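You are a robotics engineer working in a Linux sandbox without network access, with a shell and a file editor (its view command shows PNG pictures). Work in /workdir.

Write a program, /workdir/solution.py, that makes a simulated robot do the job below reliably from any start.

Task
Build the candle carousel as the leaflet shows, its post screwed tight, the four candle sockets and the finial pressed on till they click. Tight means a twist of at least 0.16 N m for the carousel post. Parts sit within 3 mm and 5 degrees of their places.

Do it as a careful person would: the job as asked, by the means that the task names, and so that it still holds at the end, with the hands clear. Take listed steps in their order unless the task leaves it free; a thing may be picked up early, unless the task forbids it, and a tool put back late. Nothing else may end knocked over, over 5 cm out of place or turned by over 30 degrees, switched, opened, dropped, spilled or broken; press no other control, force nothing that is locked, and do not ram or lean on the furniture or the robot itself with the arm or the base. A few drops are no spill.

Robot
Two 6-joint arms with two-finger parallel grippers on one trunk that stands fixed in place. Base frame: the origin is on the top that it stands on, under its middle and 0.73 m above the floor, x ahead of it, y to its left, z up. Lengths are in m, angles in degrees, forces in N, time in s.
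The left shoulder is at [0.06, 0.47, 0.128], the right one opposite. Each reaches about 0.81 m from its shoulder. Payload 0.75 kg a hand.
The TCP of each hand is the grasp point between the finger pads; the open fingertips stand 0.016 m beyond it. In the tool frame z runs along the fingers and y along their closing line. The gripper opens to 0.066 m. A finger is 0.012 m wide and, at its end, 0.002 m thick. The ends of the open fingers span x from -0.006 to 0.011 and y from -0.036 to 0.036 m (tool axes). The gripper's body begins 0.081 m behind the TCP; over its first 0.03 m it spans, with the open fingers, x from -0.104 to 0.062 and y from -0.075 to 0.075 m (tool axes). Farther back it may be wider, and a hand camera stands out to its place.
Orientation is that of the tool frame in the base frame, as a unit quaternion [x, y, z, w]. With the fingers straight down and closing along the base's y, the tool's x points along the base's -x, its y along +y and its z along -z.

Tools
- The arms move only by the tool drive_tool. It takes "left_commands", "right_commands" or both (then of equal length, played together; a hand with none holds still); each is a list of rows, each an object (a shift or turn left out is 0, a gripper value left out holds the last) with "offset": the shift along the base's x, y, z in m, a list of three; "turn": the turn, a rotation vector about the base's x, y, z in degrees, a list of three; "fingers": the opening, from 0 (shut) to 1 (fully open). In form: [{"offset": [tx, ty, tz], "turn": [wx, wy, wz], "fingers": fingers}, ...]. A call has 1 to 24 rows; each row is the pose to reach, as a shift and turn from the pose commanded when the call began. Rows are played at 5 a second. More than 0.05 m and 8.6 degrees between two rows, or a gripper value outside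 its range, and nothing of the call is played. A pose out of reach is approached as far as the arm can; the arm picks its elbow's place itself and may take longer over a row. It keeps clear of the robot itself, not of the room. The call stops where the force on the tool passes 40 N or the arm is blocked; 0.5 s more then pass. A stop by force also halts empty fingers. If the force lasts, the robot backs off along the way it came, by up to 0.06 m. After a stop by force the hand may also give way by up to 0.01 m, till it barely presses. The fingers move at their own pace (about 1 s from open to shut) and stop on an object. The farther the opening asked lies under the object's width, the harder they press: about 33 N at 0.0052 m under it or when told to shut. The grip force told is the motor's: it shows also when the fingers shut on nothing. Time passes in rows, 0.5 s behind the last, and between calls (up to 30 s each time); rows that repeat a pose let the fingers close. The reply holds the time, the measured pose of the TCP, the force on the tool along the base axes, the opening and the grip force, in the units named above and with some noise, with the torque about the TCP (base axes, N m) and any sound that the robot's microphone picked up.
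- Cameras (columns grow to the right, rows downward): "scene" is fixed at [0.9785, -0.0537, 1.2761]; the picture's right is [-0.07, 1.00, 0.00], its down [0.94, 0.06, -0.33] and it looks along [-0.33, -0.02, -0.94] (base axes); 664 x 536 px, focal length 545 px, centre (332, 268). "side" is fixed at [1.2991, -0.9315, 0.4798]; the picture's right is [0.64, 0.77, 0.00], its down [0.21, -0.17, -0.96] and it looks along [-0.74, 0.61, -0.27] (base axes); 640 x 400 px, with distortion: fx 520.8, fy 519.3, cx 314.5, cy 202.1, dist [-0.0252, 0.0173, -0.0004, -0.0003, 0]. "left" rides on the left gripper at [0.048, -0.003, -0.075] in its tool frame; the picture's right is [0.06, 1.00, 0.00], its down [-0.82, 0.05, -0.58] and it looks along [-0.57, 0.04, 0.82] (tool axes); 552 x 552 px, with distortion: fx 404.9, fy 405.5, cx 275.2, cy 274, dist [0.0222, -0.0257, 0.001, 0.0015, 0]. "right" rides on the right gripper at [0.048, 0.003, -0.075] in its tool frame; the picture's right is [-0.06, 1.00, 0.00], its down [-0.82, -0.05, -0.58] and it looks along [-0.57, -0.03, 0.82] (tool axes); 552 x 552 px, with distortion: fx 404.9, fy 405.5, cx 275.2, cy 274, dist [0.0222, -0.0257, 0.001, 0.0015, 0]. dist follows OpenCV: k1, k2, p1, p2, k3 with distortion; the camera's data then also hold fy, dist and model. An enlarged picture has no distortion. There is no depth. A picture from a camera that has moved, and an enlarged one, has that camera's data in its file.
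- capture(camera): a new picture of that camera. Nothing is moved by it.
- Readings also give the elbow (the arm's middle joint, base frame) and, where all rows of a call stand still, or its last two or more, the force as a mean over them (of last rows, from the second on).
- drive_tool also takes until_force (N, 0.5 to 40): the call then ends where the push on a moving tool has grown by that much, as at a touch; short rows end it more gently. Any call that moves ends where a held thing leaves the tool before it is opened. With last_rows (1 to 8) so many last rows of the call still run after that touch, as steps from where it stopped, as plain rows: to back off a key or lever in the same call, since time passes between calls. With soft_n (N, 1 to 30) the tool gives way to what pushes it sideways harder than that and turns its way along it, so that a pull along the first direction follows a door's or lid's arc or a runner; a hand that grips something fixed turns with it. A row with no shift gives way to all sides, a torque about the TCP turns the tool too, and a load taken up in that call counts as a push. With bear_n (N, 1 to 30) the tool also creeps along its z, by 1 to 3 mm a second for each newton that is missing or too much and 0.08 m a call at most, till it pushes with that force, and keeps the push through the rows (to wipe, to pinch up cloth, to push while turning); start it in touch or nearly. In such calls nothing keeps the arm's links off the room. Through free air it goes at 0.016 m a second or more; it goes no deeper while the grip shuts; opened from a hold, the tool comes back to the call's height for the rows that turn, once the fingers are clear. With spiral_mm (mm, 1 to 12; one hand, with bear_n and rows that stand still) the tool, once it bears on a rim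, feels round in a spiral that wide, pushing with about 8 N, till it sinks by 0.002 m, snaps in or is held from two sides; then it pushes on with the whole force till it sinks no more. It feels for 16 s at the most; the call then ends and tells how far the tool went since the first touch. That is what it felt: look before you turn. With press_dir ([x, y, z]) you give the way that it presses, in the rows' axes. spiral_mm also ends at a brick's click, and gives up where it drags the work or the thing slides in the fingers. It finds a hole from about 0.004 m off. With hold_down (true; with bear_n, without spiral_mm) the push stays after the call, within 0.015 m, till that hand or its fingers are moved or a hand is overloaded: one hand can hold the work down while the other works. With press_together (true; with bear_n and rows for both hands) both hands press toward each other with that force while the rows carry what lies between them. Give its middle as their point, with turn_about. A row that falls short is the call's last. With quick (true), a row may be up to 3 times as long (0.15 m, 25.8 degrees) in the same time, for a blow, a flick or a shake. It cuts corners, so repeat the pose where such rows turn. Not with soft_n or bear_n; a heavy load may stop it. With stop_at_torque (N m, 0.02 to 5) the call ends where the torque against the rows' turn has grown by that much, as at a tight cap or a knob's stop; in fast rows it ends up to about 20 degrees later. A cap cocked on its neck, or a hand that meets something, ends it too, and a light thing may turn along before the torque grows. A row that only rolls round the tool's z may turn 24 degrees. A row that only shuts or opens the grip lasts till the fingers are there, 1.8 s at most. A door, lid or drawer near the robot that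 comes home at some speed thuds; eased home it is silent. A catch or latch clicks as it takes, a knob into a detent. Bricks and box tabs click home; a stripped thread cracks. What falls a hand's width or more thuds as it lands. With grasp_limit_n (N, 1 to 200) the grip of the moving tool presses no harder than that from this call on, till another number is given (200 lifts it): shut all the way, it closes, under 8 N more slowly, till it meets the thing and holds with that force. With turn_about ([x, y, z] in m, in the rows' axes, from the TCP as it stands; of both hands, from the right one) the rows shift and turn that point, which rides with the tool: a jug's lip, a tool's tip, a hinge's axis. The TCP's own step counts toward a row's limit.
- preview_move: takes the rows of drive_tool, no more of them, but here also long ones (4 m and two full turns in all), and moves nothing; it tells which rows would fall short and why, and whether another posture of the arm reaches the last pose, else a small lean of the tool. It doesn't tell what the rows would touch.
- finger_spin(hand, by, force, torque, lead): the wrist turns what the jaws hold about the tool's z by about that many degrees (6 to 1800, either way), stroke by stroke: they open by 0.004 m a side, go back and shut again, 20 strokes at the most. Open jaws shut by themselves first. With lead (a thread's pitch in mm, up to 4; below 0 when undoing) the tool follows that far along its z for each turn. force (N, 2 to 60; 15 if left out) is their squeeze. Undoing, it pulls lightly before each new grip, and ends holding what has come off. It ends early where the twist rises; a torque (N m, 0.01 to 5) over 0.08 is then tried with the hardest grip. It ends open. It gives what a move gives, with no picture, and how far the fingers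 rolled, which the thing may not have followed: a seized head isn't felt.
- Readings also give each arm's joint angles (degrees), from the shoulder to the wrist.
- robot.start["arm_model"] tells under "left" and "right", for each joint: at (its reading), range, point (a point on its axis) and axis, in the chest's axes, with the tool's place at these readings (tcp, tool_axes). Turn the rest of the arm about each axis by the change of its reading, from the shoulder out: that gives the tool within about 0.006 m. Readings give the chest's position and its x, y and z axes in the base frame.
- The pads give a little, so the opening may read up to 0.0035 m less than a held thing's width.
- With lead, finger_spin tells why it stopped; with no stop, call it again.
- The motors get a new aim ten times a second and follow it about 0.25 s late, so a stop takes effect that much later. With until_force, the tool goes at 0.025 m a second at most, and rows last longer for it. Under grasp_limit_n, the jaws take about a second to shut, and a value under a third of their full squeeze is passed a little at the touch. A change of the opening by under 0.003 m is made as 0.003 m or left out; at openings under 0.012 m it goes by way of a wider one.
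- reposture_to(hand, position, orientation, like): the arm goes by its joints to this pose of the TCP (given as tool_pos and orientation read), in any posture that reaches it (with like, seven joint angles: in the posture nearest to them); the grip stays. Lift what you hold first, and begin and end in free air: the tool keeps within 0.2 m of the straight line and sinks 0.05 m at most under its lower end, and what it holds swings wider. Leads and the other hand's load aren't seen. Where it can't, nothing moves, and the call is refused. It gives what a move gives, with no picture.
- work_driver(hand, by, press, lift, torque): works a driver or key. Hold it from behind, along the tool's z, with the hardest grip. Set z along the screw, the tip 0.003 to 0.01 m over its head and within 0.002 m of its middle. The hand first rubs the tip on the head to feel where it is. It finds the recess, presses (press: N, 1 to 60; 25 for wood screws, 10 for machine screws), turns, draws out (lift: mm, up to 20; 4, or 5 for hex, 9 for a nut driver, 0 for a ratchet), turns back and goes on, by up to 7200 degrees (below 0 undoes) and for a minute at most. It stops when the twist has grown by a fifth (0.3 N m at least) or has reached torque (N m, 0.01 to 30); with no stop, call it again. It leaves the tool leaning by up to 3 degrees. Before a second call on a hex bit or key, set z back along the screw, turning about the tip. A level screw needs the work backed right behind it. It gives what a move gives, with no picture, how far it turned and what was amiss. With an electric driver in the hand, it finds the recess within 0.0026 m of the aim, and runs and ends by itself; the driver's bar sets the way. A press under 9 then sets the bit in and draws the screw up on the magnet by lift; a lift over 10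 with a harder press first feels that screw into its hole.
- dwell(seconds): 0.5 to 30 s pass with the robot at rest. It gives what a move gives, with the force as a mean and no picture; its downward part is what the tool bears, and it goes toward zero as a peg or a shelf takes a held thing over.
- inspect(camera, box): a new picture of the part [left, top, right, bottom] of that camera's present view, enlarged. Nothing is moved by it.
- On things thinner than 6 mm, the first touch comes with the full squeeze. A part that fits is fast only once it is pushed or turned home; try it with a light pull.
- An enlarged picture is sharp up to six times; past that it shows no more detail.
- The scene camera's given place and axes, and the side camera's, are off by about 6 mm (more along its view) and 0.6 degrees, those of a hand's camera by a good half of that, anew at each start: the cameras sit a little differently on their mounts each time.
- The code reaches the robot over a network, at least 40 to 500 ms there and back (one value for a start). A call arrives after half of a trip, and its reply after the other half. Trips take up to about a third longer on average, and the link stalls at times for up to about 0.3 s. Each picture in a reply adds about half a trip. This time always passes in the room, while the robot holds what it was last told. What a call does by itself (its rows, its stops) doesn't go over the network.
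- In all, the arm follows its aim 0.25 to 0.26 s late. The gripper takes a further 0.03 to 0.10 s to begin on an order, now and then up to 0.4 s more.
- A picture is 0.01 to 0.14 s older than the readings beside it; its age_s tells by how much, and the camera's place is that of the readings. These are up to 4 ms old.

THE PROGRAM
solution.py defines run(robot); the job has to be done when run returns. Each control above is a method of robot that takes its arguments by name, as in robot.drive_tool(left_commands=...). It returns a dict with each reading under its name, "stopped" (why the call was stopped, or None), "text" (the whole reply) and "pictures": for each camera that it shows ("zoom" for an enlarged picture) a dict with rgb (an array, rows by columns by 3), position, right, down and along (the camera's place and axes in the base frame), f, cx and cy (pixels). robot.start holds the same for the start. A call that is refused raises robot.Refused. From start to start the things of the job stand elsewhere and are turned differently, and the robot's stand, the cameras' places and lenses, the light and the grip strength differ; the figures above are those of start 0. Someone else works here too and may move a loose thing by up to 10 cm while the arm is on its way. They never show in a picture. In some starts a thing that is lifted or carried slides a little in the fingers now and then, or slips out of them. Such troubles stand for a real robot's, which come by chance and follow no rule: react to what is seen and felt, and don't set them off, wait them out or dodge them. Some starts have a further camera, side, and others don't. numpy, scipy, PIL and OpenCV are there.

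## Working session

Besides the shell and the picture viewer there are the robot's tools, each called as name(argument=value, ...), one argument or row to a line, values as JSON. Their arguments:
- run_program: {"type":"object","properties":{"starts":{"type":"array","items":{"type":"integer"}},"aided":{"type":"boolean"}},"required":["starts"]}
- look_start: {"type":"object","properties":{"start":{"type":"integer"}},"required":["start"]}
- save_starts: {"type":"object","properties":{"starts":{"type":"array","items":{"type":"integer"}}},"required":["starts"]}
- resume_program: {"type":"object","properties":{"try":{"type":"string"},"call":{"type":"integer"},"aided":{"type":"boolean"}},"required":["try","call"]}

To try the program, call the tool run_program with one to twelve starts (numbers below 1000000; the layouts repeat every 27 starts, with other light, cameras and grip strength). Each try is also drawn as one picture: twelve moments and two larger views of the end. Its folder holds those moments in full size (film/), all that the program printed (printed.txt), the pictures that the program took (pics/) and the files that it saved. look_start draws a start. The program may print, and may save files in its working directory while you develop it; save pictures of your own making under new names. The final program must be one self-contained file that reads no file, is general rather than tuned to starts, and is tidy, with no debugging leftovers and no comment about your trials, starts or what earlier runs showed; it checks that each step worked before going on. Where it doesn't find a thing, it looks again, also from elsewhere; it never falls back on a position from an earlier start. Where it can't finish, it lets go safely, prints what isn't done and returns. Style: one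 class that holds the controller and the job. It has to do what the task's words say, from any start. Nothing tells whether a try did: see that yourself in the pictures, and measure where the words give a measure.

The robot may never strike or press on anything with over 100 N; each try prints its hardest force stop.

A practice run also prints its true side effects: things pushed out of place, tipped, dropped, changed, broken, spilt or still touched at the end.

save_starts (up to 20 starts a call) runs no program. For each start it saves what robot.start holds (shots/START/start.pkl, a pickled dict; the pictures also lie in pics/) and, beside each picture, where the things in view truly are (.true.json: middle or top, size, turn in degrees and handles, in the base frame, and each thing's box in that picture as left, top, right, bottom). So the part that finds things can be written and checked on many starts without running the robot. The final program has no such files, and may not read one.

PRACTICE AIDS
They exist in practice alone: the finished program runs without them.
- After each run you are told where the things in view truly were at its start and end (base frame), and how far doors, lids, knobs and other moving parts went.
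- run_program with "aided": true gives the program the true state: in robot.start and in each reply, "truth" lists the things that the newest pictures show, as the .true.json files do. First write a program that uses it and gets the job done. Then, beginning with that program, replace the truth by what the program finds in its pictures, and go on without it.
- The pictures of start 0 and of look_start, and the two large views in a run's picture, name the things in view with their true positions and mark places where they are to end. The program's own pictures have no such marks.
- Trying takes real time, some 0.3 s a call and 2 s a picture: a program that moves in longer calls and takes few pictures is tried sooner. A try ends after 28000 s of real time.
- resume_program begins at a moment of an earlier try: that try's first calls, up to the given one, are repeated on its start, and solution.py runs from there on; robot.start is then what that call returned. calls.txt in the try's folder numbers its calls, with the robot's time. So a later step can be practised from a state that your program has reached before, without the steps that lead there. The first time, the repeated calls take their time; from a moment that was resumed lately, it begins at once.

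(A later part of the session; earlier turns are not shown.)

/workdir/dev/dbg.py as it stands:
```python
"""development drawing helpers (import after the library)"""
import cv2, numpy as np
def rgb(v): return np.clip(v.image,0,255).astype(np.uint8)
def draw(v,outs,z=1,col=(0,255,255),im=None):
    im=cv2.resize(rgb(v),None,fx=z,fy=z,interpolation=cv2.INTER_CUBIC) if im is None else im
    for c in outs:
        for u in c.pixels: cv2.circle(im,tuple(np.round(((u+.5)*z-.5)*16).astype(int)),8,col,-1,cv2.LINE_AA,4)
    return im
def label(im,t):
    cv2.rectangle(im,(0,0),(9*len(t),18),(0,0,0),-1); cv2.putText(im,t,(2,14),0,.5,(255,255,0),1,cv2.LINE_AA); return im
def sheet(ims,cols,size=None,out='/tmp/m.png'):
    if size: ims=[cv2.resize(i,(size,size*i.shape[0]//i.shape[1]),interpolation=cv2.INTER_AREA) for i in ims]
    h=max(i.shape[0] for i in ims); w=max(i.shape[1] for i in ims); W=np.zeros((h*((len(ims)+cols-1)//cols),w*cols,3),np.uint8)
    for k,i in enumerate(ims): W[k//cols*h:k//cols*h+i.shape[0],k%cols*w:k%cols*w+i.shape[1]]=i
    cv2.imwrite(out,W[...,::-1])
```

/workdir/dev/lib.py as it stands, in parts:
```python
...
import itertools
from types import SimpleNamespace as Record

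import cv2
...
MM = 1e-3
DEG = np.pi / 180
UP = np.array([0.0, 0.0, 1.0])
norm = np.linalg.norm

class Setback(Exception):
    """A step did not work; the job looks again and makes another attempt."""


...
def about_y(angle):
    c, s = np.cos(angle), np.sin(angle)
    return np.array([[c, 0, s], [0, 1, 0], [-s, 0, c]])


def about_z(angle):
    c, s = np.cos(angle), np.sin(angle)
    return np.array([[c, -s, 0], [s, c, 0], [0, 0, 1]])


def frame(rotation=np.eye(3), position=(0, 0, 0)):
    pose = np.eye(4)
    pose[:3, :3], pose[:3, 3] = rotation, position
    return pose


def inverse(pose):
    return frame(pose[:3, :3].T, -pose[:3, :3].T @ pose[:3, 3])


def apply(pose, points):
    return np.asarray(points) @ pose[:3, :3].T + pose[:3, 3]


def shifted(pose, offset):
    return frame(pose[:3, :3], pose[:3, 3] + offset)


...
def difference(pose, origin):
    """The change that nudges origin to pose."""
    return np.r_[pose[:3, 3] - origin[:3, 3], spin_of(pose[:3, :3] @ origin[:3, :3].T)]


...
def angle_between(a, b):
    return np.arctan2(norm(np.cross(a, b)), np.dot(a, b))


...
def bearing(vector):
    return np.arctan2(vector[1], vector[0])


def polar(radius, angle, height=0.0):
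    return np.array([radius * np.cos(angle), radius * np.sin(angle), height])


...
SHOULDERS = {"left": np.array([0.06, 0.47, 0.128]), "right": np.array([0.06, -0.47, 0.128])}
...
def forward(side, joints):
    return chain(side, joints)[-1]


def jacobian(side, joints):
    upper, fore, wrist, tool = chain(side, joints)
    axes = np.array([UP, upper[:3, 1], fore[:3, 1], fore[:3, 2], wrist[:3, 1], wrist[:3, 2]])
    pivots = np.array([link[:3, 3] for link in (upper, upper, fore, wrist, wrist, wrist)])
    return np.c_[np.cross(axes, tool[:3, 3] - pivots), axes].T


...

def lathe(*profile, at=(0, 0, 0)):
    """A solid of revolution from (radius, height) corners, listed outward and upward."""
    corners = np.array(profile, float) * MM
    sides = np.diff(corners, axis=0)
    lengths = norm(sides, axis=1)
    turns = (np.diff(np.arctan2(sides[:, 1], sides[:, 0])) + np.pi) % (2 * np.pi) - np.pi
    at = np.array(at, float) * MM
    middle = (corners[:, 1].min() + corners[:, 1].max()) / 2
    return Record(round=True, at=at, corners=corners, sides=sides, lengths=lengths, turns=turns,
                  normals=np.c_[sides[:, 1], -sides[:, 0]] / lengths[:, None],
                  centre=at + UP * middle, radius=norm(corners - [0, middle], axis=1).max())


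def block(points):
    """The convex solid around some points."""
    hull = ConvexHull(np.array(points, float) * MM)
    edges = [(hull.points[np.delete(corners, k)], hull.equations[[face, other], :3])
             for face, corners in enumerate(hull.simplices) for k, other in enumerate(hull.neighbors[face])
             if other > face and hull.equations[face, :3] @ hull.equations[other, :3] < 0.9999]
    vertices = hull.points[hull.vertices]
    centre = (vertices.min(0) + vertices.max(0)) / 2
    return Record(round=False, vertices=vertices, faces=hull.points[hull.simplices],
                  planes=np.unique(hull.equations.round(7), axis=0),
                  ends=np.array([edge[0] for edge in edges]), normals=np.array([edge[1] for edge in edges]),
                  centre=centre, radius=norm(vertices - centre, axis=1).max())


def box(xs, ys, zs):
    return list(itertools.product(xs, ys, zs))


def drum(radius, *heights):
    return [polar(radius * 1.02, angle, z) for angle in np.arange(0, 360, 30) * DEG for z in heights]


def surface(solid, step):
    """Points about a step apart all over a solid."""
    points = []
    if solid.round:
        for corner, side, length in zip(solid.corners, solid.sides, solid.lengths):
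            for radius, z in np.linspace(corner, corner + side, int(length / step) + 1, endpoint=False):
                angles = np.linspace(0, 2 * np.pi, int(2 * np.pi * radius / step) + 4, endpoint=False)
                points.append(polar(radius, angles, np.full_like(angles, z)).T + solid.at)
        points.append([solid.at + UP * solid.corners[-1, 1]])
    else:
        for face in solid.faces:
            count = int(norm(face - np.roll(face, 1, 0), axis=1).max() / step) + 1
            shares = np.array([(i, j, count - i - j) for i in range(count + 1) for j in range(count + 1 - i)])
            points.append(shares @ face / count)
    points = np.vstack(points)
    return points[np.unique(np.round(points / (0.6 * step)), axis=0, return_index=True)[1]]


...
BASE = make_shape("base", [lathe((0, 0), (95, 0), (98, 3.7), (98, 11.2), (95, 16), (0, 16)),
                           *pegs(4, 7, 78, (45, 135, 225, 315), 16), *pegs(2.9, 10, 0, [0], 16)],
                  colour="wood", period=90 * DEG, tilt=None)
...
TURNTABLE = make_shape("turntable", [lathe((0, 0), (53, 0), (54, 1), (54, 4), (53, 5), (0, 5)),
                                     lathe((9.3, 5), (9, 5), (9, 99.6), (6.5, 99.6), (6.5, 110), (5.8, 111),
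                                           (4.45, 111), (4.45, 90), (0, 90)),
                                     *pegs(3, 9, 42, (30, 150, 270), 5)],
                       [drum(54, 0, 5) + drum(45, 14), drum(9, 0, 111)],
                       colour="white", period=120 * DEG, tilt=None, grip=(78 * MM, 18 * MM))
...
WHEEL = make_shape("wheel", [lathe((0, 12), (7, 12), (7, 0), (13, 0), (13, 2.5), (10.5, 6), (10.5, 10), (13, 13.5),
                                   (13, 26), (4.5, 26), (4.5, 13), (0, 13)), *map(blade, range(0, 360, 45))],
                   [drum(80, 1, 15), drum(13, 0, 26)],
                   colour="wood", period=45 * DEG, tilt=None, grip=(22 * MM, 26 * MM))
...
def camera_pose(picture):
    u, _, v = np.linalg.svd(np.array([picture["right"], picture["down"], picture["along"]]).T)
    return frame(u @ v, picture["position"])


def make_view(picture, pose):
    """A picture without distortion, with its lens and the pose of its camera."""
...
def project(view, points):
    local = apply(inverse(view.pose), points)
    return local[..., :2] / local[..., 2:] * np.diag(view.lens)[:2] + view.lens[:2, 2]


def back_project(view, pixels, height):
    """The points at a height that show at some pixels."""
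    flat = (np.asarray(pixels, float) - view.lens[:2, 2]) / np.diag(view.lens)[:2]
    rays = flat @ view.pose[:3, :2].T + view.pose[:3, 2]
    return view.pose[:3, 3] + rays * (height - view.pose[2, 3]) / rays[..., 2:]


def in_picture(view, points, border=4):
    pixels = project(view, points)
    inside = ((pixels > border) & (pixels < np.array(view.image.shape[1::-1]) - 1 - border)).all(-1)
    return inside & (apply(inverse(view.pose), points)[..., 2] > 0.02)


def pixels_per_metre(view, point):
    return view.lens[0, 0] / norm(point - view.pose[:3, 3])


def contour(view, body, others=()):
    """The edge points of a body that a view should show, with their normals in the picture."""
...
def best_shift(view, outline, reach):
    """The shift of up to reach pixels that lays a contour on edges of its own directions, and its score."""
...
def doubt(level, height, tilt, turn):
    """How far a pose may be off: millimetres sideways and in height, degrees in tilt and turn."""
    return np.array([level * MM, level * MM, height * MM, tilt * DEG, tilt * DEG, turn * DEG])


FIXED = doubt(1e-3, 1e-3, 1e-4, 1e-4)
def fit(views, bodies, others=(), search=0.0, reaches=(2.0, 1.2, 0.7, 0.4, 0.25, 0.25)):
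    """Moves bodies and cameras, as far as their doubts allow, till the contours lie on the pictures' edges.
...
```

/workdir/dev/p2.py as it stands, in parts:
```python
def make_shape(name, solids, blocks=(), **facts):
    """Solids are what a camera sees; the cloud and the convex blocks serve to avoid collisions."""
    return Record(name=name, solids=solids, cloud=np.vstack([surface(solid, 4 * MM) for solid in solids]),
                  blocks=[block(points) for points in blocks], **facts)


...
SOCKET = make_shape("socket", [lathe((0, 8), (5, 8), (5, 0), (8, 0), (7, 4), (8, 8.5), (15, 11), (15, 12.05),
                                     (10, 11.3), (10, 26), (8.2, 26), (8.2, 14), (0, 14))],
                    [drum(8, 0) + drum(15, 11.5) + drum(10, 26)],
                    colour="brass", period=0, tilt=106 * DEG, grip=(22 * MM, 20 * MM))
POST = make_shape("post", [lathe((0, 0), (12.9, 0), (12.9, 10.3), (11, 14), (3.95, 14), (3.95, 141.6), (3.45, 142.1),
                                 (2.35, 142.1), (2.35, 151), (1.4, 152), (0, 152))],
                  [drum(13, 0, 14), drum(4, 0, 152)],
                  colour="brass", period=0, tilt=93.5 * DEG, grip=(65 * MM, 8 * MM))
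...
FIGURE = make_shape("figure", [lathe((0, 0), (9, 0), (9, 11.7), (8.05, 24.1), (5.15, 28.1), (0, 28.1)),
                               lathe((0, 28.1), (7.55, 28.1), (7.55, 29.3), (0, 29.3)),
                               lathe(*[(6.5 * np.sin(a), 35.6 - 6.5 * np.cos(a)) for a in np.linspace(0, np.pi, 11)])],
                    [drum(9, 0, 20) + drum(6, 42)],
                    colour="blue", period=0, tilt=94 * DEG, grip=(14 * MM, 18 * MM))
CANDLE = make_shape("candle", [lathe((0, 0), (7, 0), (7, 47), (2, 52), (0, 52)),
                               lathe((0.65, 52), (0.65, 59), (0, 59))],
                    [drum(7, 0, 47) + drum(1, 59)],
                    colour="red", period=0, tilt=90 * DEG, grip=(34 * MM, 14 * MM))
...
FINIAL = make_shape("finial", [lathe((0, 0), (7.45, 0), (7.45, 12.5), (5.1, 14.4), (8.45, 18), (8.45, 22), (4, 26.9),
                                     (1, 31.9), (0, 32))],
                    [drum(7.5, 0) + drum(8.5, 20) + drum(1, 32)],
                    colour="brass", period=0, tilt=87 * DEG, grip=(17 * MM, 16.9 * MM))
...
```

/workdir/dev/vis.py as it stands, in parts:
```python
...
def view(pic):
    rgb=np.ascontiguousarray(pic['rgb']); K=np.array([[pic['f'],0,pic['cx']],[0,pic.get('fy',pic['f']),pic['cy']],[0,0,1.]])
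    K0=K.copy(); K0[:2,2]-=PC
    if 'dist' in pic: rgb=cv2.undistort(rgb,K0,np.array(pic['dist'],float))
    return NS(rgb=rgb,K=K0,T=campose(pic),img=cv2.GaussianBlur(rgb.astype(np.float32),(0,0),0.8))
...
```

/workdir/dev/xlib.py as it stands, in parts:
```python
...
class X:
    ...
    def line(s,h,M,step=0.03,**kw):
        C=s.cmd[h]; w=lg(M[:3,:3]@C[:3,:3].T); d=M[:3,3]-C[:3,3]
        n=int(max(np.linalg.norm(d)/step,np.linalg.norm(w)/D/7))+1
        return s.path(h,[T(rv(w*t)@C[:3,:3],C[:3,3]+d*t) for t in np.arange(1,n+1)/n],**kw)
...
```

```bash
cd /workdir/dev; cat > /tmp/t.py <<'E'
import sys,pickle; sys.path.insert(0,'/workdir/dev')
from lib import *
np.set_printoptions(linewidth=200,suppress=True,precision=2)
PLAY = np.array([0.12, 0.6, 0.35, 0.2, 0.25, 0.1]) * DEG
def aims(side,q,g,play,hold):
    fine=np.linspace(q,g,int(np.abs(g-q).max()/(2*DEG))+2); poses=[forward(side,j) for j in fine]
    st=[difference(b,a) for a,b in zip(poses,poses[1:])]; m=sum(max(norm(s[:3])/.03,norm(s[3:])/(5*DEG)) for s in st)
    path=np.linspace(q,g,int(m)+2); A=list(path[1:]+play*np.clip(np.diff(path,axis=0)/(.05*DEG),-1,1)); return np.array(A+[A[-1]]*hold+[g])-q
for s in (0,1):
  R=pickle.load(open(f'runs/010_start{s}/rec.pkl','rb'))
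  for side in SHOULDERS:
    r=[x for x in R if x[0]==side]; A=[aims(side,x[4],x[5],PLAY*x[2],x[1])/DEG for x in r]; got=np.array([x[6]-x[4] for x in r])/DEG
    def sim(p):
        b,tau,cr=np.abs(p.reshape(3,6)); S=np.zeros(6); out=[]
        for a,gt in zip(A,got):
            U=np.vstack([np.zeros(6),a]); t=np.arange(0,len(a)*.2+.8,.04); u=np.array([np.interp(t,np.arange(len(U))*.2,c) for c in U.T]).T+S; q=np.zeros(6)
            for x in u: e=x-q; q=q+(e-np.clip(e,-b,b))*(1-np.exp(-.04/tau))+e*cr*.04
            out.append(q-gt); S=u[-1]-q
        return np.array(out)
    f=least_squares(lambda p:np.diff(np.cumsum(sim(p),0),axis=0)[2:].ravel(),np.r_[PLAY/DEG,[.25]*6,[.05]*6],max_nfev=12,diff_step=.02); E=sim(f.x)[3:]
    print(s,side,np.abs(f.x.reshape(3,6)),'res',E.std(0),'ac',np.array([np.corrcoef(E[1:,j],E[:-1,j])[0,1] for j in range(6)]))
    C=np.array([np.kron(np.eye(2),about_z(-x[4][0]))@jacobian(side,x[4])@e*DEG for x,e in zip(r[3:],E)]); print('   cart',C.std(0)*np.repeat([1000,1/DEG],3),'q',r[0][4]/DEG)
E
time python /tmp/t.py
```

```text
0 left [[0.14 1.27 0.57 0.17 0.14 0.06]
 [0.06 0.05 0.03 0.   0.1  0.06]
 [0.13 0.03 0.18 1.77 0.01 0.48]] res [0.07 0.13 0.22 0.18 0.25 0.2 ] ac [-0.32 -0.44 -0.21 -0.54 -0.33 -0.39]
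   cart [0.75 0.57 1.21 0.16 0.25 0.16] q [-36.33  13.45  81.54   8.23  67.03 -23.19]
0 right [[0.13 1.33 0.21 0.04 0.13 0.  ]
 [0.09 0.11 0.36 0.72 0.41 0.38]
 [0.11 0.05 0.04 2.24 1.4  0.05]] res [0.08 0.12 0.25 0.4  0.25 0.45] ac [-0.34 -0.23 -0.18 -0.46 -0.35 -0.45]
   cart [0.65 0.64 1.72 0.15 0.23 0.2 ] q [ 45.46  20.3   79.01  14.01  32.34 -18.13]
1 left [[0.13 1.14 0.73 0.15 0.22 0.29]
 [0.02 0.07 0.1  0.08 0.04 0.74]
 [0.01 0.02 0.41 0.76 0.01 1.25]] res [0.1  0.14 0.2  0.21 0.2  0.21] ac [-0.26 -0.21 -0.14 -0.3  -0.26 -0.24]
   cart [0.62 0.59 1.36 0.17 0.21 0.15] q [-36.72  13.42  81.64   8.5   67.09 -23.87]
1 right [[0.16 1.16 0.44 0.15 0.18 0.  ]
 [0.21 0.09 0.03 0.29 0.04 0.65]
 [0.07 0.05 0.17 2.05 0.21 0.31]] res [0.1  0.12 0.23 0.39 0.3  0.4 ] ac [-0.43 -0.05 -0.28 -0.46 -0.42 -0.42]
   cart [0.59 0.92 1.7  0.18 0.26 0.18] q [ 45.    20.22  78.72  14.19  33.05 -18.34]
real	0m17.073s
user	0m20.280s
sys	0m0.032s
```

```bash
cd /workdir/dev
cat > /tmp/t.py <<'E'
import sys,pickle; sys.path.insert(0,'/workdir/dev')
from lib import *
from dbg import *
ims=[]
for s,k in((0,1),(1,1),(3,1),(4,1),(8,3),(11,3),(15,2),(16,0),(1,0)):
    r=pickle.load(open(f'runs/010_start{s}/log.pkl','rb'))[k]; ims.append(label(list(r['pictures'].values())[0]['rgb'].copy(),str(s)))
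sheet(ims,3,520)
E
python /tmp/t.py
```

```text
(no output)
```

View /tmp/m.png

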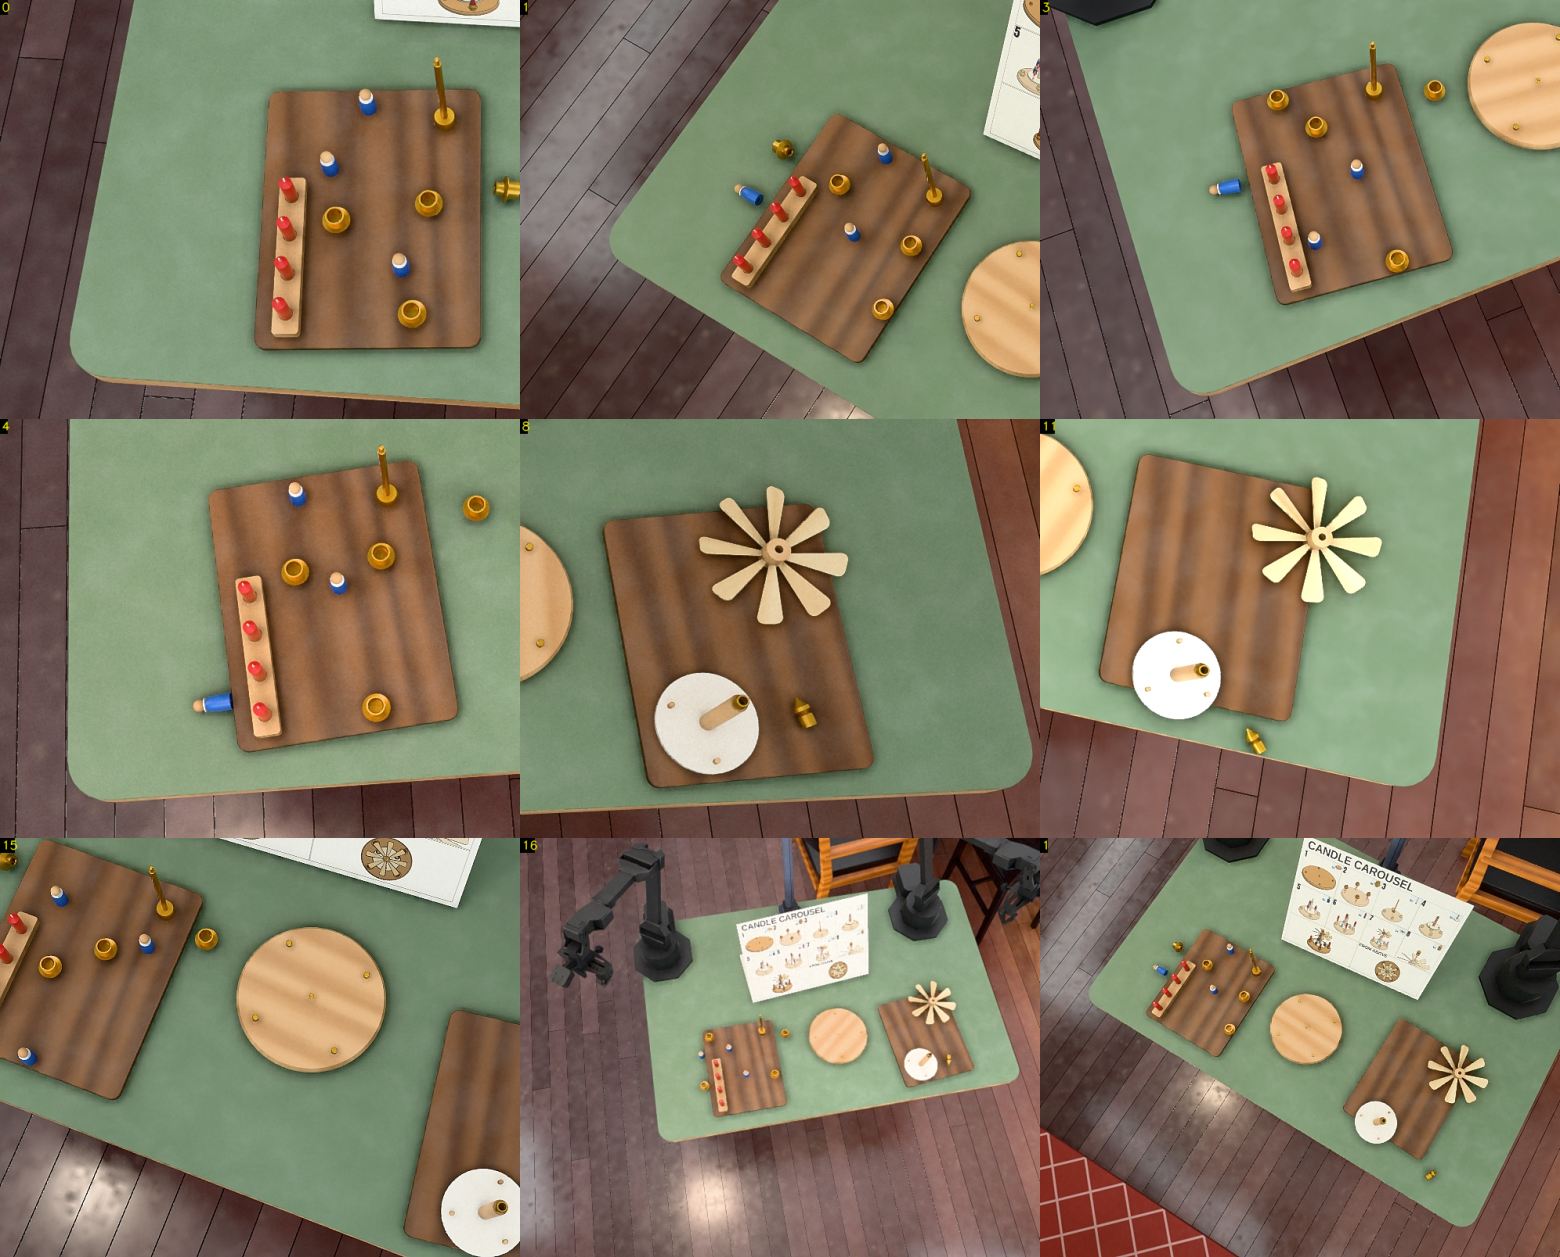

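```bash
cd /workdir/dev; cat >> dbg.py <<'E'
def truth_bodies(L,truth):
    out=[]
    for t in truth:
        n=t['name']; S=[s for k,s in (('base',L.BASE),('socket',L.SOCKET),('post',L.POST),('turntable',L.TURNTABLE),('figure',L.FIGURE),('wheel',L.WHEEL),('finial',L.FINIAL),('carousel candle',L.CANDLE)) if k in n]
        if not S: continue
        S=S[0]; h=S.cloud[:,2].max(); tilt=t.get('tilt',0)*L.DEG
        R=L.about_z((t['yaw']-90)*L.DEG)@L.about_y(tilt) if tilt>.2 else L.about_z(t['yaw']*L.DEG)
        p=np.array(t['centre'])-R[:,2]*h/2
        out.append(L.Record(shape=S,pose=L.frame(R,p),doubt=L.FIXED))
    return out
E
cat > /tmp/t.py <<'E'
import sys,pickle; sys.path.insert(0,'/workdir/dev')
import lib as L
from lib import *
from dbg import *
np.set_printoptions(linewidth=200,suppress=True,precision=2)
def sil(view,body,solids):
    m=np.zeros(view.image.shape[:2],np.uint8)
    for s in solids:
        P=[np.vstack([drum(r,z) for r,z in s.corners[i:i+2]])+s.at for i in range(len(s.sides))] if s.round else [s.vertices]
        for p in P: cv2.fillConvexPoly(m,cv2.convexHull(np.round(project(view,apply(body.pose,p))).astype(np.int32)),1)
    return m
acc={}
for s in (0,1,3,4,8,11,15,16):
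    log=pickle.load(open(f'runs/010_start{s}/log.pkl','rb')); B=truth_bodies(L,log[0]['truth']); p=log[0]['pictures']['scene']; v=make_view(p,camera_pose(p)); v.doubt=doubt(6,10,.6,.6)
    big=[b for b in B if b.shape in(BASE,TURNTABLE,WHEEL)]; fit([v],big,B,search=.03,reaches=(8,6,4,3,2)); out=''
    for r in log[1:]:
        w=make_view(r['pictures']['zoom'],v.pose); I=w.image; g=(I[...,1]>I[...,0]*1.08)&(I[...,1]>I[...,2]*1.05); G=np.median(I[g],0); out+=str(G.astype(int))
        N=I/G*[110,140,108]; hsv=cv2.cvtColor(N/255,cv2.COLOR_RGB2HSV); al=np.zeros(g.shape,np.uint8)
        for b in B:
            m=sil(w,b,b.shape.solids if b.shape is WHEEL else b.shape.solids[:1]); al|=sil(w,b,b.shape.solids); m=cv2.erode(m,np.ones((3,3)))>0
            if m.sum()>30: acc.setdefault(b.shape.name,{}).setdefault(s,[]).append(hsv[m])
        acc.setdefault('table',{}).setdefault(s,[]).append(hsv[g])
        for c in((.55,-.25),(.5,.3)):
            m=np.zeros(g.shape,np.uint8); cv2.fillConvexPoly(m,cv2.convexHull(np.round(project(w,np.array(box((c[0]-.06,c[0]+.06),(c[1]-.04,c[1]+.04),[0.01])))).astype(np.int32)),1)
            m=(m>0)&(cv2.dilate(al,np.ones((5,5)))==0)&~g; acc.setdefault('board',{}).setdefault(s,[]).append(hsv[m])
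    print(s,out,[round(b.match,2) for b in big])
for n,d in acc.items():
    Q=np.array([np.percentile(np.vstack(a),[10,50,90],axis=0) for a in d.values()])
    print('%-10s'%n,*['%s %s'%(c,np.array([Q[:,0,k].min(),Q[:,1,k].min(),Q[:,1,k].max(),Q[:,2,k].max()])) for k,c in enumerate('HSV')])
E
python /tmp/t.py
```

```text
Traceback (most recent call last):
  File "/tmp/t.py", line 18, in <module>
    N=I/G*[110,140,108]; hsv=cv2.cvtColor(N/255,cv2.COLOR_RGB2HSV); al=np.zeros(g.shape,np.uint8)
                             ~~~~~~~~~~~~^^^^^^^^^^^^^^^^^^^^^^^^^
cv2.error: OpenCV(4.12.0) /io/opencv/modules/imgproc/src/color.simd_helpers.hpp:94: error: (-2:Unspecified error) in function 'cv::impl::{anonymous}::CvtHelper<VScn, VDcn, VDepth, sizePolicy>::CvtHelper(cv::InputArray, cv::OutputArray, int) [with VScn = cv::impl::{anonymous}::Set<3, 4>; VDcn = cv::impl::{anonymous}::Set<3>; VDepth = cv::impl::{anonymous}::Set<0, 5>; cv::impl::{anonymous}::SizePolicy sizePolicy = cv::impl::<unnamed>::NONE; cv::InputArray = const cv::_InputArray&; cv::OutputArray = const cv::_OutputArray&]'
> Unsupported depth of input image:
>     'VDepth::contains(depth)'
> where
>     'depth' is 6 (CV_64F)
```

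```bash
cd /workdir/dev; sed -i 's|cv2.cvtColor(N/255,|cv2.cvtColor((N/255).astype(np.float32),|' /tmp/t.py; python /tmp/t.py
```

```text
0 [129 154 122][117 141 112][116 141 112] [np.float64(0.81), np.float64(0.83), np.float64(0.94)]
1 [120 143 108][111 132 100][112 135 103] [np.float64(0.81), np.float64(0.88), np.float64(0.95)]
3 [131 157 124][120 146 115][115 140 111] [np.float64(0.83), np.float64(0.81), np.float64(0.95)]
4 [141 162 127][131 153 119][132 154 121] [np.float64(0.79), np.float64(0.81), np.float64(0.96)]
8 [120 141 109][109 129 100][112 133 103] [np.float64(0.83), np.float64(0.86), np.float64(0.95)]
11 [152 180 142][143 170 134][142 171 135] [np.float64(0.89), np.float64(0.84), np.float64(0.96)]
15 [124 148 118][112 135 108][114 137 110] [np.float64(0.82), np.float64(0.9), np.float64(0.96)]
16 [133 154 121][122 143 113][122 144 114] [np.float64(0.83), np.float64(0.86), np.float64(0.95)]
candle     H [ 1.3  10.31 16.39 34.84] S [0.47 0.71 0.85 0.92] V [0.46 0.58 0.65 0.78]
figure     H [ 38.13 205.27 214.57 225.53] S [0.09 0.42 0.72 0.89] V [0.33 0.54 0.66 0.81]
post       H [33.95 39.45 41.77 46.14] S [0.65 0.86 0.9  0.99] V [0.31 0.4  0.48 0.74]
socket     H [34.83 41.06 43.01 49.22] S [0.63 0.91 0.94 0.99] V [0.35 0.52 0.57 0.81]
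table      H [111.89 116.05 116.44 119.44] S [0.21 0.23 0.23 0.25] V [0.48 0.55 0.55 0.59]
board      H [28.04 29.7  30.7  31.67] S [0.41 0.47 0.51 0.58] V [0.37 0.43 0.44 0.52]
base       H [35.32 36.96 45.18 53.88] S [0.3  0.38 0.42 0.46] V [0.72 0.77 0.83 0.89]
turntable  H [ 40.95  86.89 156.37 160.09] S [0.06 0.06 0.07 0.36] V [0.72 0.82 0.95 0.97]
wheel      H [40.34 45.51 71.46 78.86] S [0.19 0.25 0.31 0.38] V [0.73 0.8  0.89 0.92]
finial     H [29.06 37.15 49.07 96.2 ] S [0.29 0.71 0.85 0.97] V [0.25 0.36 0.6  0.82]
```

```bash
cd /workdir/dev; cat > p4.py <<'E'
# ---------------------------------------------------------------------------- finding things

CELL = 2 * MM
MAP_CORNER, MAP_SIZE = np.array([0.0, -0.8]), (500, 800)
BOARD = 10 * MM
RESTING = doubt(4, 0.3, 0.3, 15)


def make_body(shape, pose):
    return Record(shape=shape, pose=pose, doubt=RESTING, match=0.0)


def standing(body):
    return body.pose[2, 2] > np.cos(20 * DEG)


def resting_pose(shape, place, turn, lying=False):
    """The pose of a part that stands or lies with its middle over a place on a flat top."""
    rotation = about_z(turn) @ about_y(shape.tilt if lying else 0)
    middle = rotation[:, 2] * shape.cloud[:, 2].max() / 2
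    return frame(rotation, place - np.r_[middle[:2], (shape.cloud @ rotation[2]).min()])


def middle_of(body):
    return apply(body.pose, UP * body.shape.cloud[:, 2].max() / 2)


def cells(points):
    index = ((np.asarray(points)[..., :2] - MAP_CORNER) / CELL).astype(int)
    return index[..., 0].clip(0, MAP_SIZE[0] - 1), index[..., 1].clip(0, MAP_SIZE[1] - 1)


def cell_places(rows, columns, height):
    return np.stack([MAP_CORNER[0] + (rows + 0.5) * CELL, MAP_CORNER[1] + (columns + 0.5) * CELL,
                     np.full(np.shape(rows), height)], -1)


def colours(view):
    """Masks of the colours that matter, after balancing the picture on the green of the table."""
    red, green, blue = cv2.split(view.image)
    table = (green > 1.06 * red) & (green > 1.06 * blue) & (green > 1.15 * np.minimum(red, blue))
    gain = np.array([110, 140, 108]) / np.median(view.image[table], 0) if table.mean() > 0.02 else 1
    hue, depth, light = cv2.split(cv2.cvtColor((view.image * gain / 255).astype(np.float32), cv2.COLOR_RGB2HSV))
    pale = (light > 0.64) & ~table
    return {"table": table,
            "board": (hue > 20) & (hue < 36) & (depth > 0.33) & (depth < 0.64) & (light > 0.25) & (light < 0.6),
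            "wood": pale & (hue > 28) & (hue < 95) & (depth > 0.14) & (depth < 0.56),
            "white": pale & (depth < 0.14),
            "brass": (hue > 29) & (hue < 62) & (depth > 0.66) & (light > 0.15),
            "red": ((hue < 20) | (hue > 340)) & (depth > 0.5) & (light > 0.25),
            "blue": (hue > 190) & (hue < 245) & (depth > 0.33) & (light > 0.15)}


def patches(mask, least):
    """The connected patches of a mask with at least so many pixels, as (x, y) lists, largest first."""
    _, labels, stats, _ = cv2.connectedComponentsWithStats(mask.astype(np.uint8))
    areas = stats[1:, cv2.CC_STAT_AREA]
    return [np.argwhere(labels == k + 1)[:, ::-1].astype(np.int32) for k in np.argsort(-areas) if areas[k] >= least]


def stencil(view, pose, solids):
    """The silhouette of some solids as a small mask, and the pixel of its top left corner."""
    pieces = [project(view, apply(pose, piece)).clip(-2000, 3000) for solid in solids for piece in solid.pieces]
    corner = np.floor(np.vstack(pieces).min(0)).astype(int) - 4
    mask = np.zeros(np.ceil(np.vstack(pieces).max(0) - corner).astype(int)[::-1] + 5, np.uint8)
    for piece in pieces:
        cv2.fillConvexPoly(mask, cv2.convexHull(np.round((piece - corner) * 16).astype(np.int32)), 1, shift=4)
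    return mask, corner


def cover(view, bodies):
    """The pixels that show some bodies."""
    covered = np.zeros(view.image.shape[:2], np.uint8)
    for body in bodies:
        if in_picture(view, apply(body.pose, body.shape.cloud[::7]), 0).any():
            mask, corner = stencil(view, body.pose, body.shape.solids)
            covered |= cv2.warpAffine(mask, np.c_[np.eye(2), corner], covered.shape[::-1], flags=cv2.INTER_NEAREST)
    return cv2.dilate(covered, np.ones((5, 5))) > 0


def match_colour(view, evidence, shape, pose, reach):
    """Slides a part's silhouette over the evidence for its colour; gives gain, share and the shifted pose."""
    mask, corner = stencil(view, pose, shape.solids if shape is WHEEL else shape.solids[:1])
    template = 1.5 * mask - 0.5 * cv2.dilate(mask, np.ones((5, 5)))
    window = cv2.warpAffine(evidence, np.c_[np.eye(2), reach - corner], tuple(np.add(mask.shape[::-1], 2 * reach)),
                            flags=cv2.INTER_NEAREST)
    _, gain, _, place = cv2.minMaxLoc(cv2.matchTemplate(window, template.astype(np.float32), cv2.TM_CCORR))
    middle = middle_of(Record(shape=shape, pose=pose))
    moved = back_project(view, project(view, middle) + place - reach, middle[2])
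    return gain, gain / template.clip(0).sum(), shifted(pose, moved - middle)


def find_turn(view, group, others, span, step=2.5 * DEG):
    """Turns a group of bodies about the first one's axis, within a span, to where it best fits the picture."""
    hub = group[0].pose
    local = [inverse(hub) @ body.pose for body in group]
    best = (-1.0, [body.pose for body in group])
    for turn in sorted(np.arange(-span / 2, span / 2, step), key=abs):
        for body, pose in zip(group, local):
            body.pose = hub @ frame(about_z(turn)) @ pose
        outlines = [contour(view, body, others) for body in group]
        score = sum((best_shift(view, line, 0)[1] - 0.2) * line.weights.sum() for line in outlines if len(line.points))
        best = max(best, (score, [body.pose for body in group]), key=lambda entry: entry[0])
    for body, pose in zip(group, best[1]):
        body.pose = pose


def settle_on(view, body, ground):
    """Slides a body along its line of sight till it rests on the ground."""
    middle = middle_of(body)
    rise = ground.height[cells(middle)] - apply(body.pose, body.shape.cloud)[:, 2].min()
    body.pose = shifted(body.pose, back_project(view, project(view, middle), middle[2] + rise) - middle)


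def explain(view, patch, evidence, shapes, ground, known):
    """The body that best explains a patch of colour, or None."""
    pixel = patch.mean(0)
    place = back_project(view, pixel, BOARD)
    if not ground.near_table[cells(place)]:
        return None
    area = len(patch) / pixels_per_metre(view, place) ** 2
    guesses = []
    for shape in shapes:
        if area < 0.2 * shape.area:
            continue
        attitudes = [(turn, False) for turn in (np.arange(0, 45, 5) * DEG if shape is WHEEL else [0])]
        attitudes += [(turn, True) for turn in np.arange(0, 360, 8 if shape is POST else 20) * DEG if shape.tilt]
        for turn, lying in attitudes:
            body = make_body(shape, resting_pose(shape, place, turn, lying))
            middle = middle_of(body)
            body.pose = shifted(body.pose, back_project(view, pixel, middle[2]) - middle)
            body.gain, body.share, body.pose = match_colour(view, evidence, shape, body.pose,
                                                            int(np.ptp(patch, axis=0).max() / 2) + 2)
            if body.share > 0.35:
                guesses.append(body)
    guesses.sort(key=lambda guess: -guess.gain)
    guesses = [body for body in guesses[:5] if body.gain > 0.75 * guesses[0].gain]
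    for body in guesses:
        settle_on(view, body, ground)
        fit([view], [body], known, reaches=(3, 2, 1.2))
        if body.shape in (BASE, TURNTABLE):
            find_turn(view, [body], known, body.shape.period)
            fit([view], [body], known, reaches=(2, 1.2))
        body.gain, body.share, _ = match_colour(view, evidence, body.shape, body.pose, 1)
    return max((body for body in guesses if body.match > 0.4 and body.share > 0.4),
               key=lambda body: body.gain * body.match, default=None)


def evidence_for(masks, colour, covered):
    """Per pixel: 1 for the colour, less than 0 against it, 0 where something else is known to be."""
    against = np.where(masks["table"] | masks["board"], -1.0, -0.3)
    return (np.where(masks[colour], 1.0, against) * ~covered).astype(np.float32)


def spot(view, shapes, ground, known):
    """The bodies of some shapes that a view shows apart from the known ones."""
    masks, found = colours(view), []
    covered = cover(view, [*known, *view.hands])
    inner = np.array(view.image.shape[1::-1]) - 2
    for colour in ("wood", "white", "red", "blue", "brass"):
        wanted = [shape for shape in shapes if shape.colour == colour]
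        if not wanted:
            continue
        least = 0.2 * min(shape.area for shape in wanted) * (view.lens[0, 0] / view.pose[2, 3]) ** 2
        closed = cv2.morphologyEx(masks[colour].astype(np.uint8), cv2.MORPH_CLOSE, np.ones((3, 3))) > 0
        queue = patches(closed & ~covered, least)
        while queue:
            patch = queue.pop(0)
            patch = patch[~covered[patch[:, 1], patch[:, 0]]]
            if len(patch) < least or patch.min() < 2 or (patch.max(0) >= inner).any():
                continue
            body = explain(view, patch, evidence_for(masks, colour, covered), wanted, ground, [*known, *found])
            if body:
                found.append(body)
                covered |= cover(view, [body])
                queue.append(patch)
    return found


def map_ground(view):
    """The table and the boards on it as a height map, from a view of the whole."""
    masks = colours(view)
    rows, columns = np.indices(MAP_SIZE)

    def from_above(colour, height, grain):
        pixels = project(view, cell_places(rows, columns, height)).astype(np.float32)
        seen = cv2.remap(masks[colour].astype(np.float32), pixels, None, cv2.INTER_LINEAR) > 0.5
        return cv2.morphologyEx(seen.astype(np.uint8), cv2.MORPH_OPEN, np.ones((grain, grain)))

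    green = patches(from_above("table", 0.0, 5), 0.02 / CELL ** 2)
    if not green:
        raise Setback("the table is not in sight")
    table, boards = np.zeros(MAP_SIZE, np.uint8), np.zeros(MAP_SIZE, np.uint8)
    cv2.fillConvexPoly(table, cv2.convexHull(np.vstack(green)), 1)
    for patch in patches(from_above("board", BOARD, 3) & cv2.erode(table, np.ones((5, 5))), 0.015 / CELL ** 2):
        cv2.fillConvexPoly(boards, np.round(cv2.boxPoints(cv2.minAreaRect(patch))).astype(np.int32), 1)
    rim = np.nonzero(boards - cv2.erode(boards, np.ones((3, 3))))
    return Record(height=boards * BOARD, rim=cell_places(*rim, BOARD - 3 * MM)[::2],
                  near_table=cv2.dilate(table, np.ones((25, 25))) > 0,
                  flat=(cv2.erode(table - boards * table, np.ones((25, 25))) | cv2.erode(boards, np.ones((25, 25)))) > 0)


def obstacle(name, points, pose, step):
    solid = block(np.array(points) / MM)
    return make_body(Record(name=name, solids=[solid], cloud=surface(solid, step)), pose)


def find_leaflet(view, ground):
    """The leaflet on its stand as an obstacle, found by its lower edge; none if it is not there."""
    for patch in patches(colours(view)["white"], 500):
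        corners = back_project(view, cv2.approxPolyDP(cv2.convexHull(patch), 3, True)[:, 0], 0.0)
        start, end = max(zip(corners, np.roll(corners, -1, 0)),
                         key=lambda edge: abs(edge[1][1] - edge[0][1]) * (edge[0][0] + edge[1][0]))
        width = norm(end - start)
        if width > 0.2 and ground.near_table[cells((start + end) / 2)]:
            side = [(0.003, 0.0), (-0.135, 0.235), (-0.16, 0.235), (-0.16, 0.0)]
            points = [(x, y, z) for x, z in side for y in (-width / 2 - 0.01, width / 2 + 0.01)]
            turn = bearing((end - start) * np.sign(end[1] - start[1])) - np.pi / 2
            return [obstacle("leaflet", points, frame(about_z(turn), (start + end) / 2), 8 * MM)]
    return []


def find_rack(candles):
    """The rack as an obstacle, known by the row of candles that stands in it."""
    feet = [candle.pose[:3, 3] for candle in candles if standing(candle)]
    feet = [foot for foot in feet if any(0.03 < norm(foot - other) < 0.055 for other in feet)]
    if not feet:
        return []
    start, end = max(itertools.combinations(feet, 2), key=lambda pair: norm(pair[1] - pair[0]))
    points = box((-0.02, norm(end - start) + 0.02), (-0.015, 0.015), (0.0, 0.016))
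    return [obstacle("rack", points, frame(about_z(bearing(end - start)), start), 4 * MM)]


E
python - <<'E'
import re
s=open('p1.py').read()
s=s.replace("""                  normals=np.c_[sides[:, 1], -sides[:, 0]] / lengths[:, None],
""","""                  normals=np.c_[sides[:, 1], -sides[:, 0]] / lengths[:, None],
                  pieces=[np.vstack([ring(*a), ring(*b)]) + at for a, b in zip(corners, corners[1:])],
""")
s=s.replace("""def lathe(*profile""","""def ring(radius, height, count=24):
    angles = np.linspace(0, 2 * np.pi, count, endpoint=False)
    return polar(radius, angles, np.full(count, height)).T


def lathe(*profile""")
s=s.replace("return Record(round=False, vertices=vertices, faces","return Record(round=False, vertices=vertices, pieces=[vertices], faces")
s=s.replace("""    return [polar(radius * 1.02, angle, z) for angle in np.arange(0, 360, 30) * DEG for z in heights]""","""    return [point for height in heights for point in ring(radius * 1.02, height, 12)]""")
s=s.replace("""                angles = np.linspace(0, 2 * np.pi, int(2 * np.pi * radius / step) + 4, endpoint=False)
                points.append(polar(radius, angles, np.full_like(angles, z)).T + solid.at)
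""","""                points.append(ring(radius, z, int(2 * np.pi * radius / step) + 4) + solid.at)
""")
open('p1.py','w').write(s)
s=open('p2.py').read()
s=s.replace("""    return Record(name=name, solids=solids, cloud=np.vstack([surface(solid, 4 * MM) for solid in solids]),
                  blocks=[block(points) for points in blocks], **facts)""","""    return Record(name=name, solids=solids, cloud=np.vstack([surface(solid, 4 * MM) for solid in solids]),
                  blocks=[block(points) for points in blocks], area=np.pi * solids[0].corners[:, 0].max() ** 2, **facts)""")
open('p2.py','w').write(s)
s=open('p1.py').read()
s=s.replace('''from types import SimpleNamespace as Record
''','''from types import SimpleNamespace
''').replace('''class Setback(Exception):''','''class Record(SimpleNamespace):
    """Named values; two records are equal only if they are the same one."""
    __eq__, __hash__ = object.__eq__, object.__hash__


class Setback(Exception):''')
open('p1.py','w').write(s)
E
cat p1.py p2.py p3.py p4.py > lib.py
cat > t_spot.py <<'E'
import sys,pickle,time
import lib as L
from lib import *
from dbg import *
np.set_printoptions(linewidth=200,suppress=True,precision=3)
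ALL=[BASE,SOCKET,POST,TURNTABLE,FIGURE,CANDLE,WHEEL,FINIAL]; ims=[]
for s in (0,1,3,4,8,11,15,16):
    log=pickle.load(open(f'runs/010_start{s}/log.pkl','rb')); B=truth_bodies(L,log[0]['truth']); p=log[0]['pictures']['scene']; v=make_view(p,camera_pose(p)); v.doubt=doubt(6,10,.6,.6)
    big=[b for b in B if b.shape in(BASE,TURNTABLE,WHEEL)]; fit([v],big,B,search=.03,reaches=(8,6,4,3,2)); v.doubt=FIXED
    t=time.time(); g=map_ground(v); fx=find_leaflet(v,g); found=[]; t1=time.time()
    for r in log[1:]: w=make_view(r['pictures']['zoom'],v.pose); found+=spot(w,ALL,g,fx+found)
    fx+=find_rack([b for b in found if b.shape is CANDLE]); out=''
    for b in B:
        c=min((f for f in found if f.shape is b.shape),key=lambda f:norm(middle_of(f)-middle_of(b)),default=None)
        e=norm(middle_of(c)-middle_of(b))*1000 if c else 999; a=angle_between(c.pose[:3,2],b.pose[:3,2])/DEG if c else 999
        if e>3 or a>6 or c.match<.6 or c.share<.55: out+=' | %s %.0fmm %.0fdeg m%.2f s%.2f'%(b.shape.name,e,a,c.match if c else 0,c.share if c else 0)
    print(s,len(found),'%.1fs %.1fs'%(t1-t,time.time()-t1),fx[0].pose[:2,3],round(bearing(fx[0].pose[:3,0])/DEG),round(np.ptp(fx[0].shape.cloud[:,1])-.02,3),out)
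    im=draw(v,[contour(v,b) for b in fx+found]+[Record(pixels=project(v,g.rim+UP*.003))]); ims.append(im)
sheet(ims[:6],3,520)
E
python t_spot.py
```

```text
0 16 0.1s 3.2s [ 0.279 -0.052] 0 0.42  | candle 4mm 0deg m0.73 s0.77 | candle 5mm 0deg m0.71 s0.76 | candle 6mm 0deg m0.70 s0.74 | candle 5mm 0deg m0.68 s0.73 | figure 3mm 0deg m0.85 s0.51 | figure 2mm 0deg m0.85 s0.44 | socket 2mm 106deg m0.49 s0.89 | socket 2mm 148deg m0.76 s0.88
1 20 0.1s 3.2s [0.268 0.044] 6 0.422  | candle 5mm 0deg m0.80 s0.75 | candle 5mm 0deg m0.81 s0.78 | candle 6mm 0deg m0.78 s0.81 | candle 6mm 0deg m0.77 s0.75 | figure 0mm 15deg m0.88 s1.12 | figure 0mm 0deg m0.87 s0.50 | socket 1mm 15deg m0.75 s0.88 | socket 1mm 0deg m0.59 s0.86 | finial 1mm 9deg m0.66 s0.93
3 15 0.1s 4.3s [0.273 0.15 ] -1 0.421  | candle 5mm 0deg m0.40 s0.70 | candle 4mm 0deg m0.56 s0.67 | candle 4mm 0deg m0.87 s0.65 | candle 4mm 0deg m0.92 s0.72 | figure 113mm 0deg m0.84 s0.48 | figure 0mm 0deg m0.84 s0.48 | finial 999mm 999deg m0.00 s0.00
4 15 0.1s 3.0s [ 0.283 -0.024] -3 0.42  | candle 4mm 0deg m0.53 s0.69 | figure 1mm 0deg m0.87 s0.49 | figure 0mm 171deg m0.92 s1.01 | figure 113mm 0deg m0.87 s0.49 | wheel 999mm 999deg m0.00 s0.00 | finial 0mm 91deg m0.66 s0.94
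8 16 0.1s 3.5s [ 0.257 -0.02 ] 0 0.42  | candle 3mm 0deg m0.78 s0.76 | candle 4mm 0deg m0.73 s0.71 | candle 5mm 0deg m0.78 s0.72 | candle 6mm 0deg m0.73 s0.75 | figure 1mm 0deg m0.86 s0.51 | figure 1mm 0deg m0.85 s0.46 | figure 1mm 0deg m0.85 s0.45 | socket 1mm 44deg m0.83 s0.93 | socket 4mm 0deg m0.48 s0.95 | finial 999mm 999deg m0.00 s0.00
11 16 0.1s 2.7s [ 0.264 -0.147] -1 0.422  | candle 3mm 0deg m0.82 s0.78 | candle 4mm 0deg m0.84 s0.79 | candle 4mm 0deg m0.88 s0.76 | candle 4mm 0deg m0.86 s0.73 | figure 0mm 0deg m0.83 s0.48 | figure 1mm 0deg m0.86 s0.47 | figure 1mm 0deg m0.80 s0.43 | finial 1mm 163deg m0.60 s0.88
15 17 0.1s 2.8s [ 0.277 -0.019] 3 0.421  | candle 4mm 0deg m0.81 s0.83 | candle 4mm 0deg m0.87 s0.80 | candle 4mm 0deg m0.84 s0.79 | candle 5mm 0deg m0.82 s0.82 | figure 1mm 0deg m0.87 s0.49 | figure 0mm 0deg m0.84 s0.51 | socket 1mm 124deg m0.82 s0.92 | finial 999mm 999deg m0.00 s0.00
16 13 0.1s 2.9s [0.278 0.029] 5 0.417  | candle 93mm 0deg m0.74 s0.65 | candle 49mm 0deg m0.74 s0.65 | candle 5mm 0deg m0.74 s0.65 | candle 5mm 0deg m0.72 s0.69 | figure 2mm 0deg m0.81 s0.51 | figure 2mm 0deg m0.82 s0.46 | figure 107mm 0deg m0.82 s0.46 | finial 999mm 999deg m0.00 s0.00
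```

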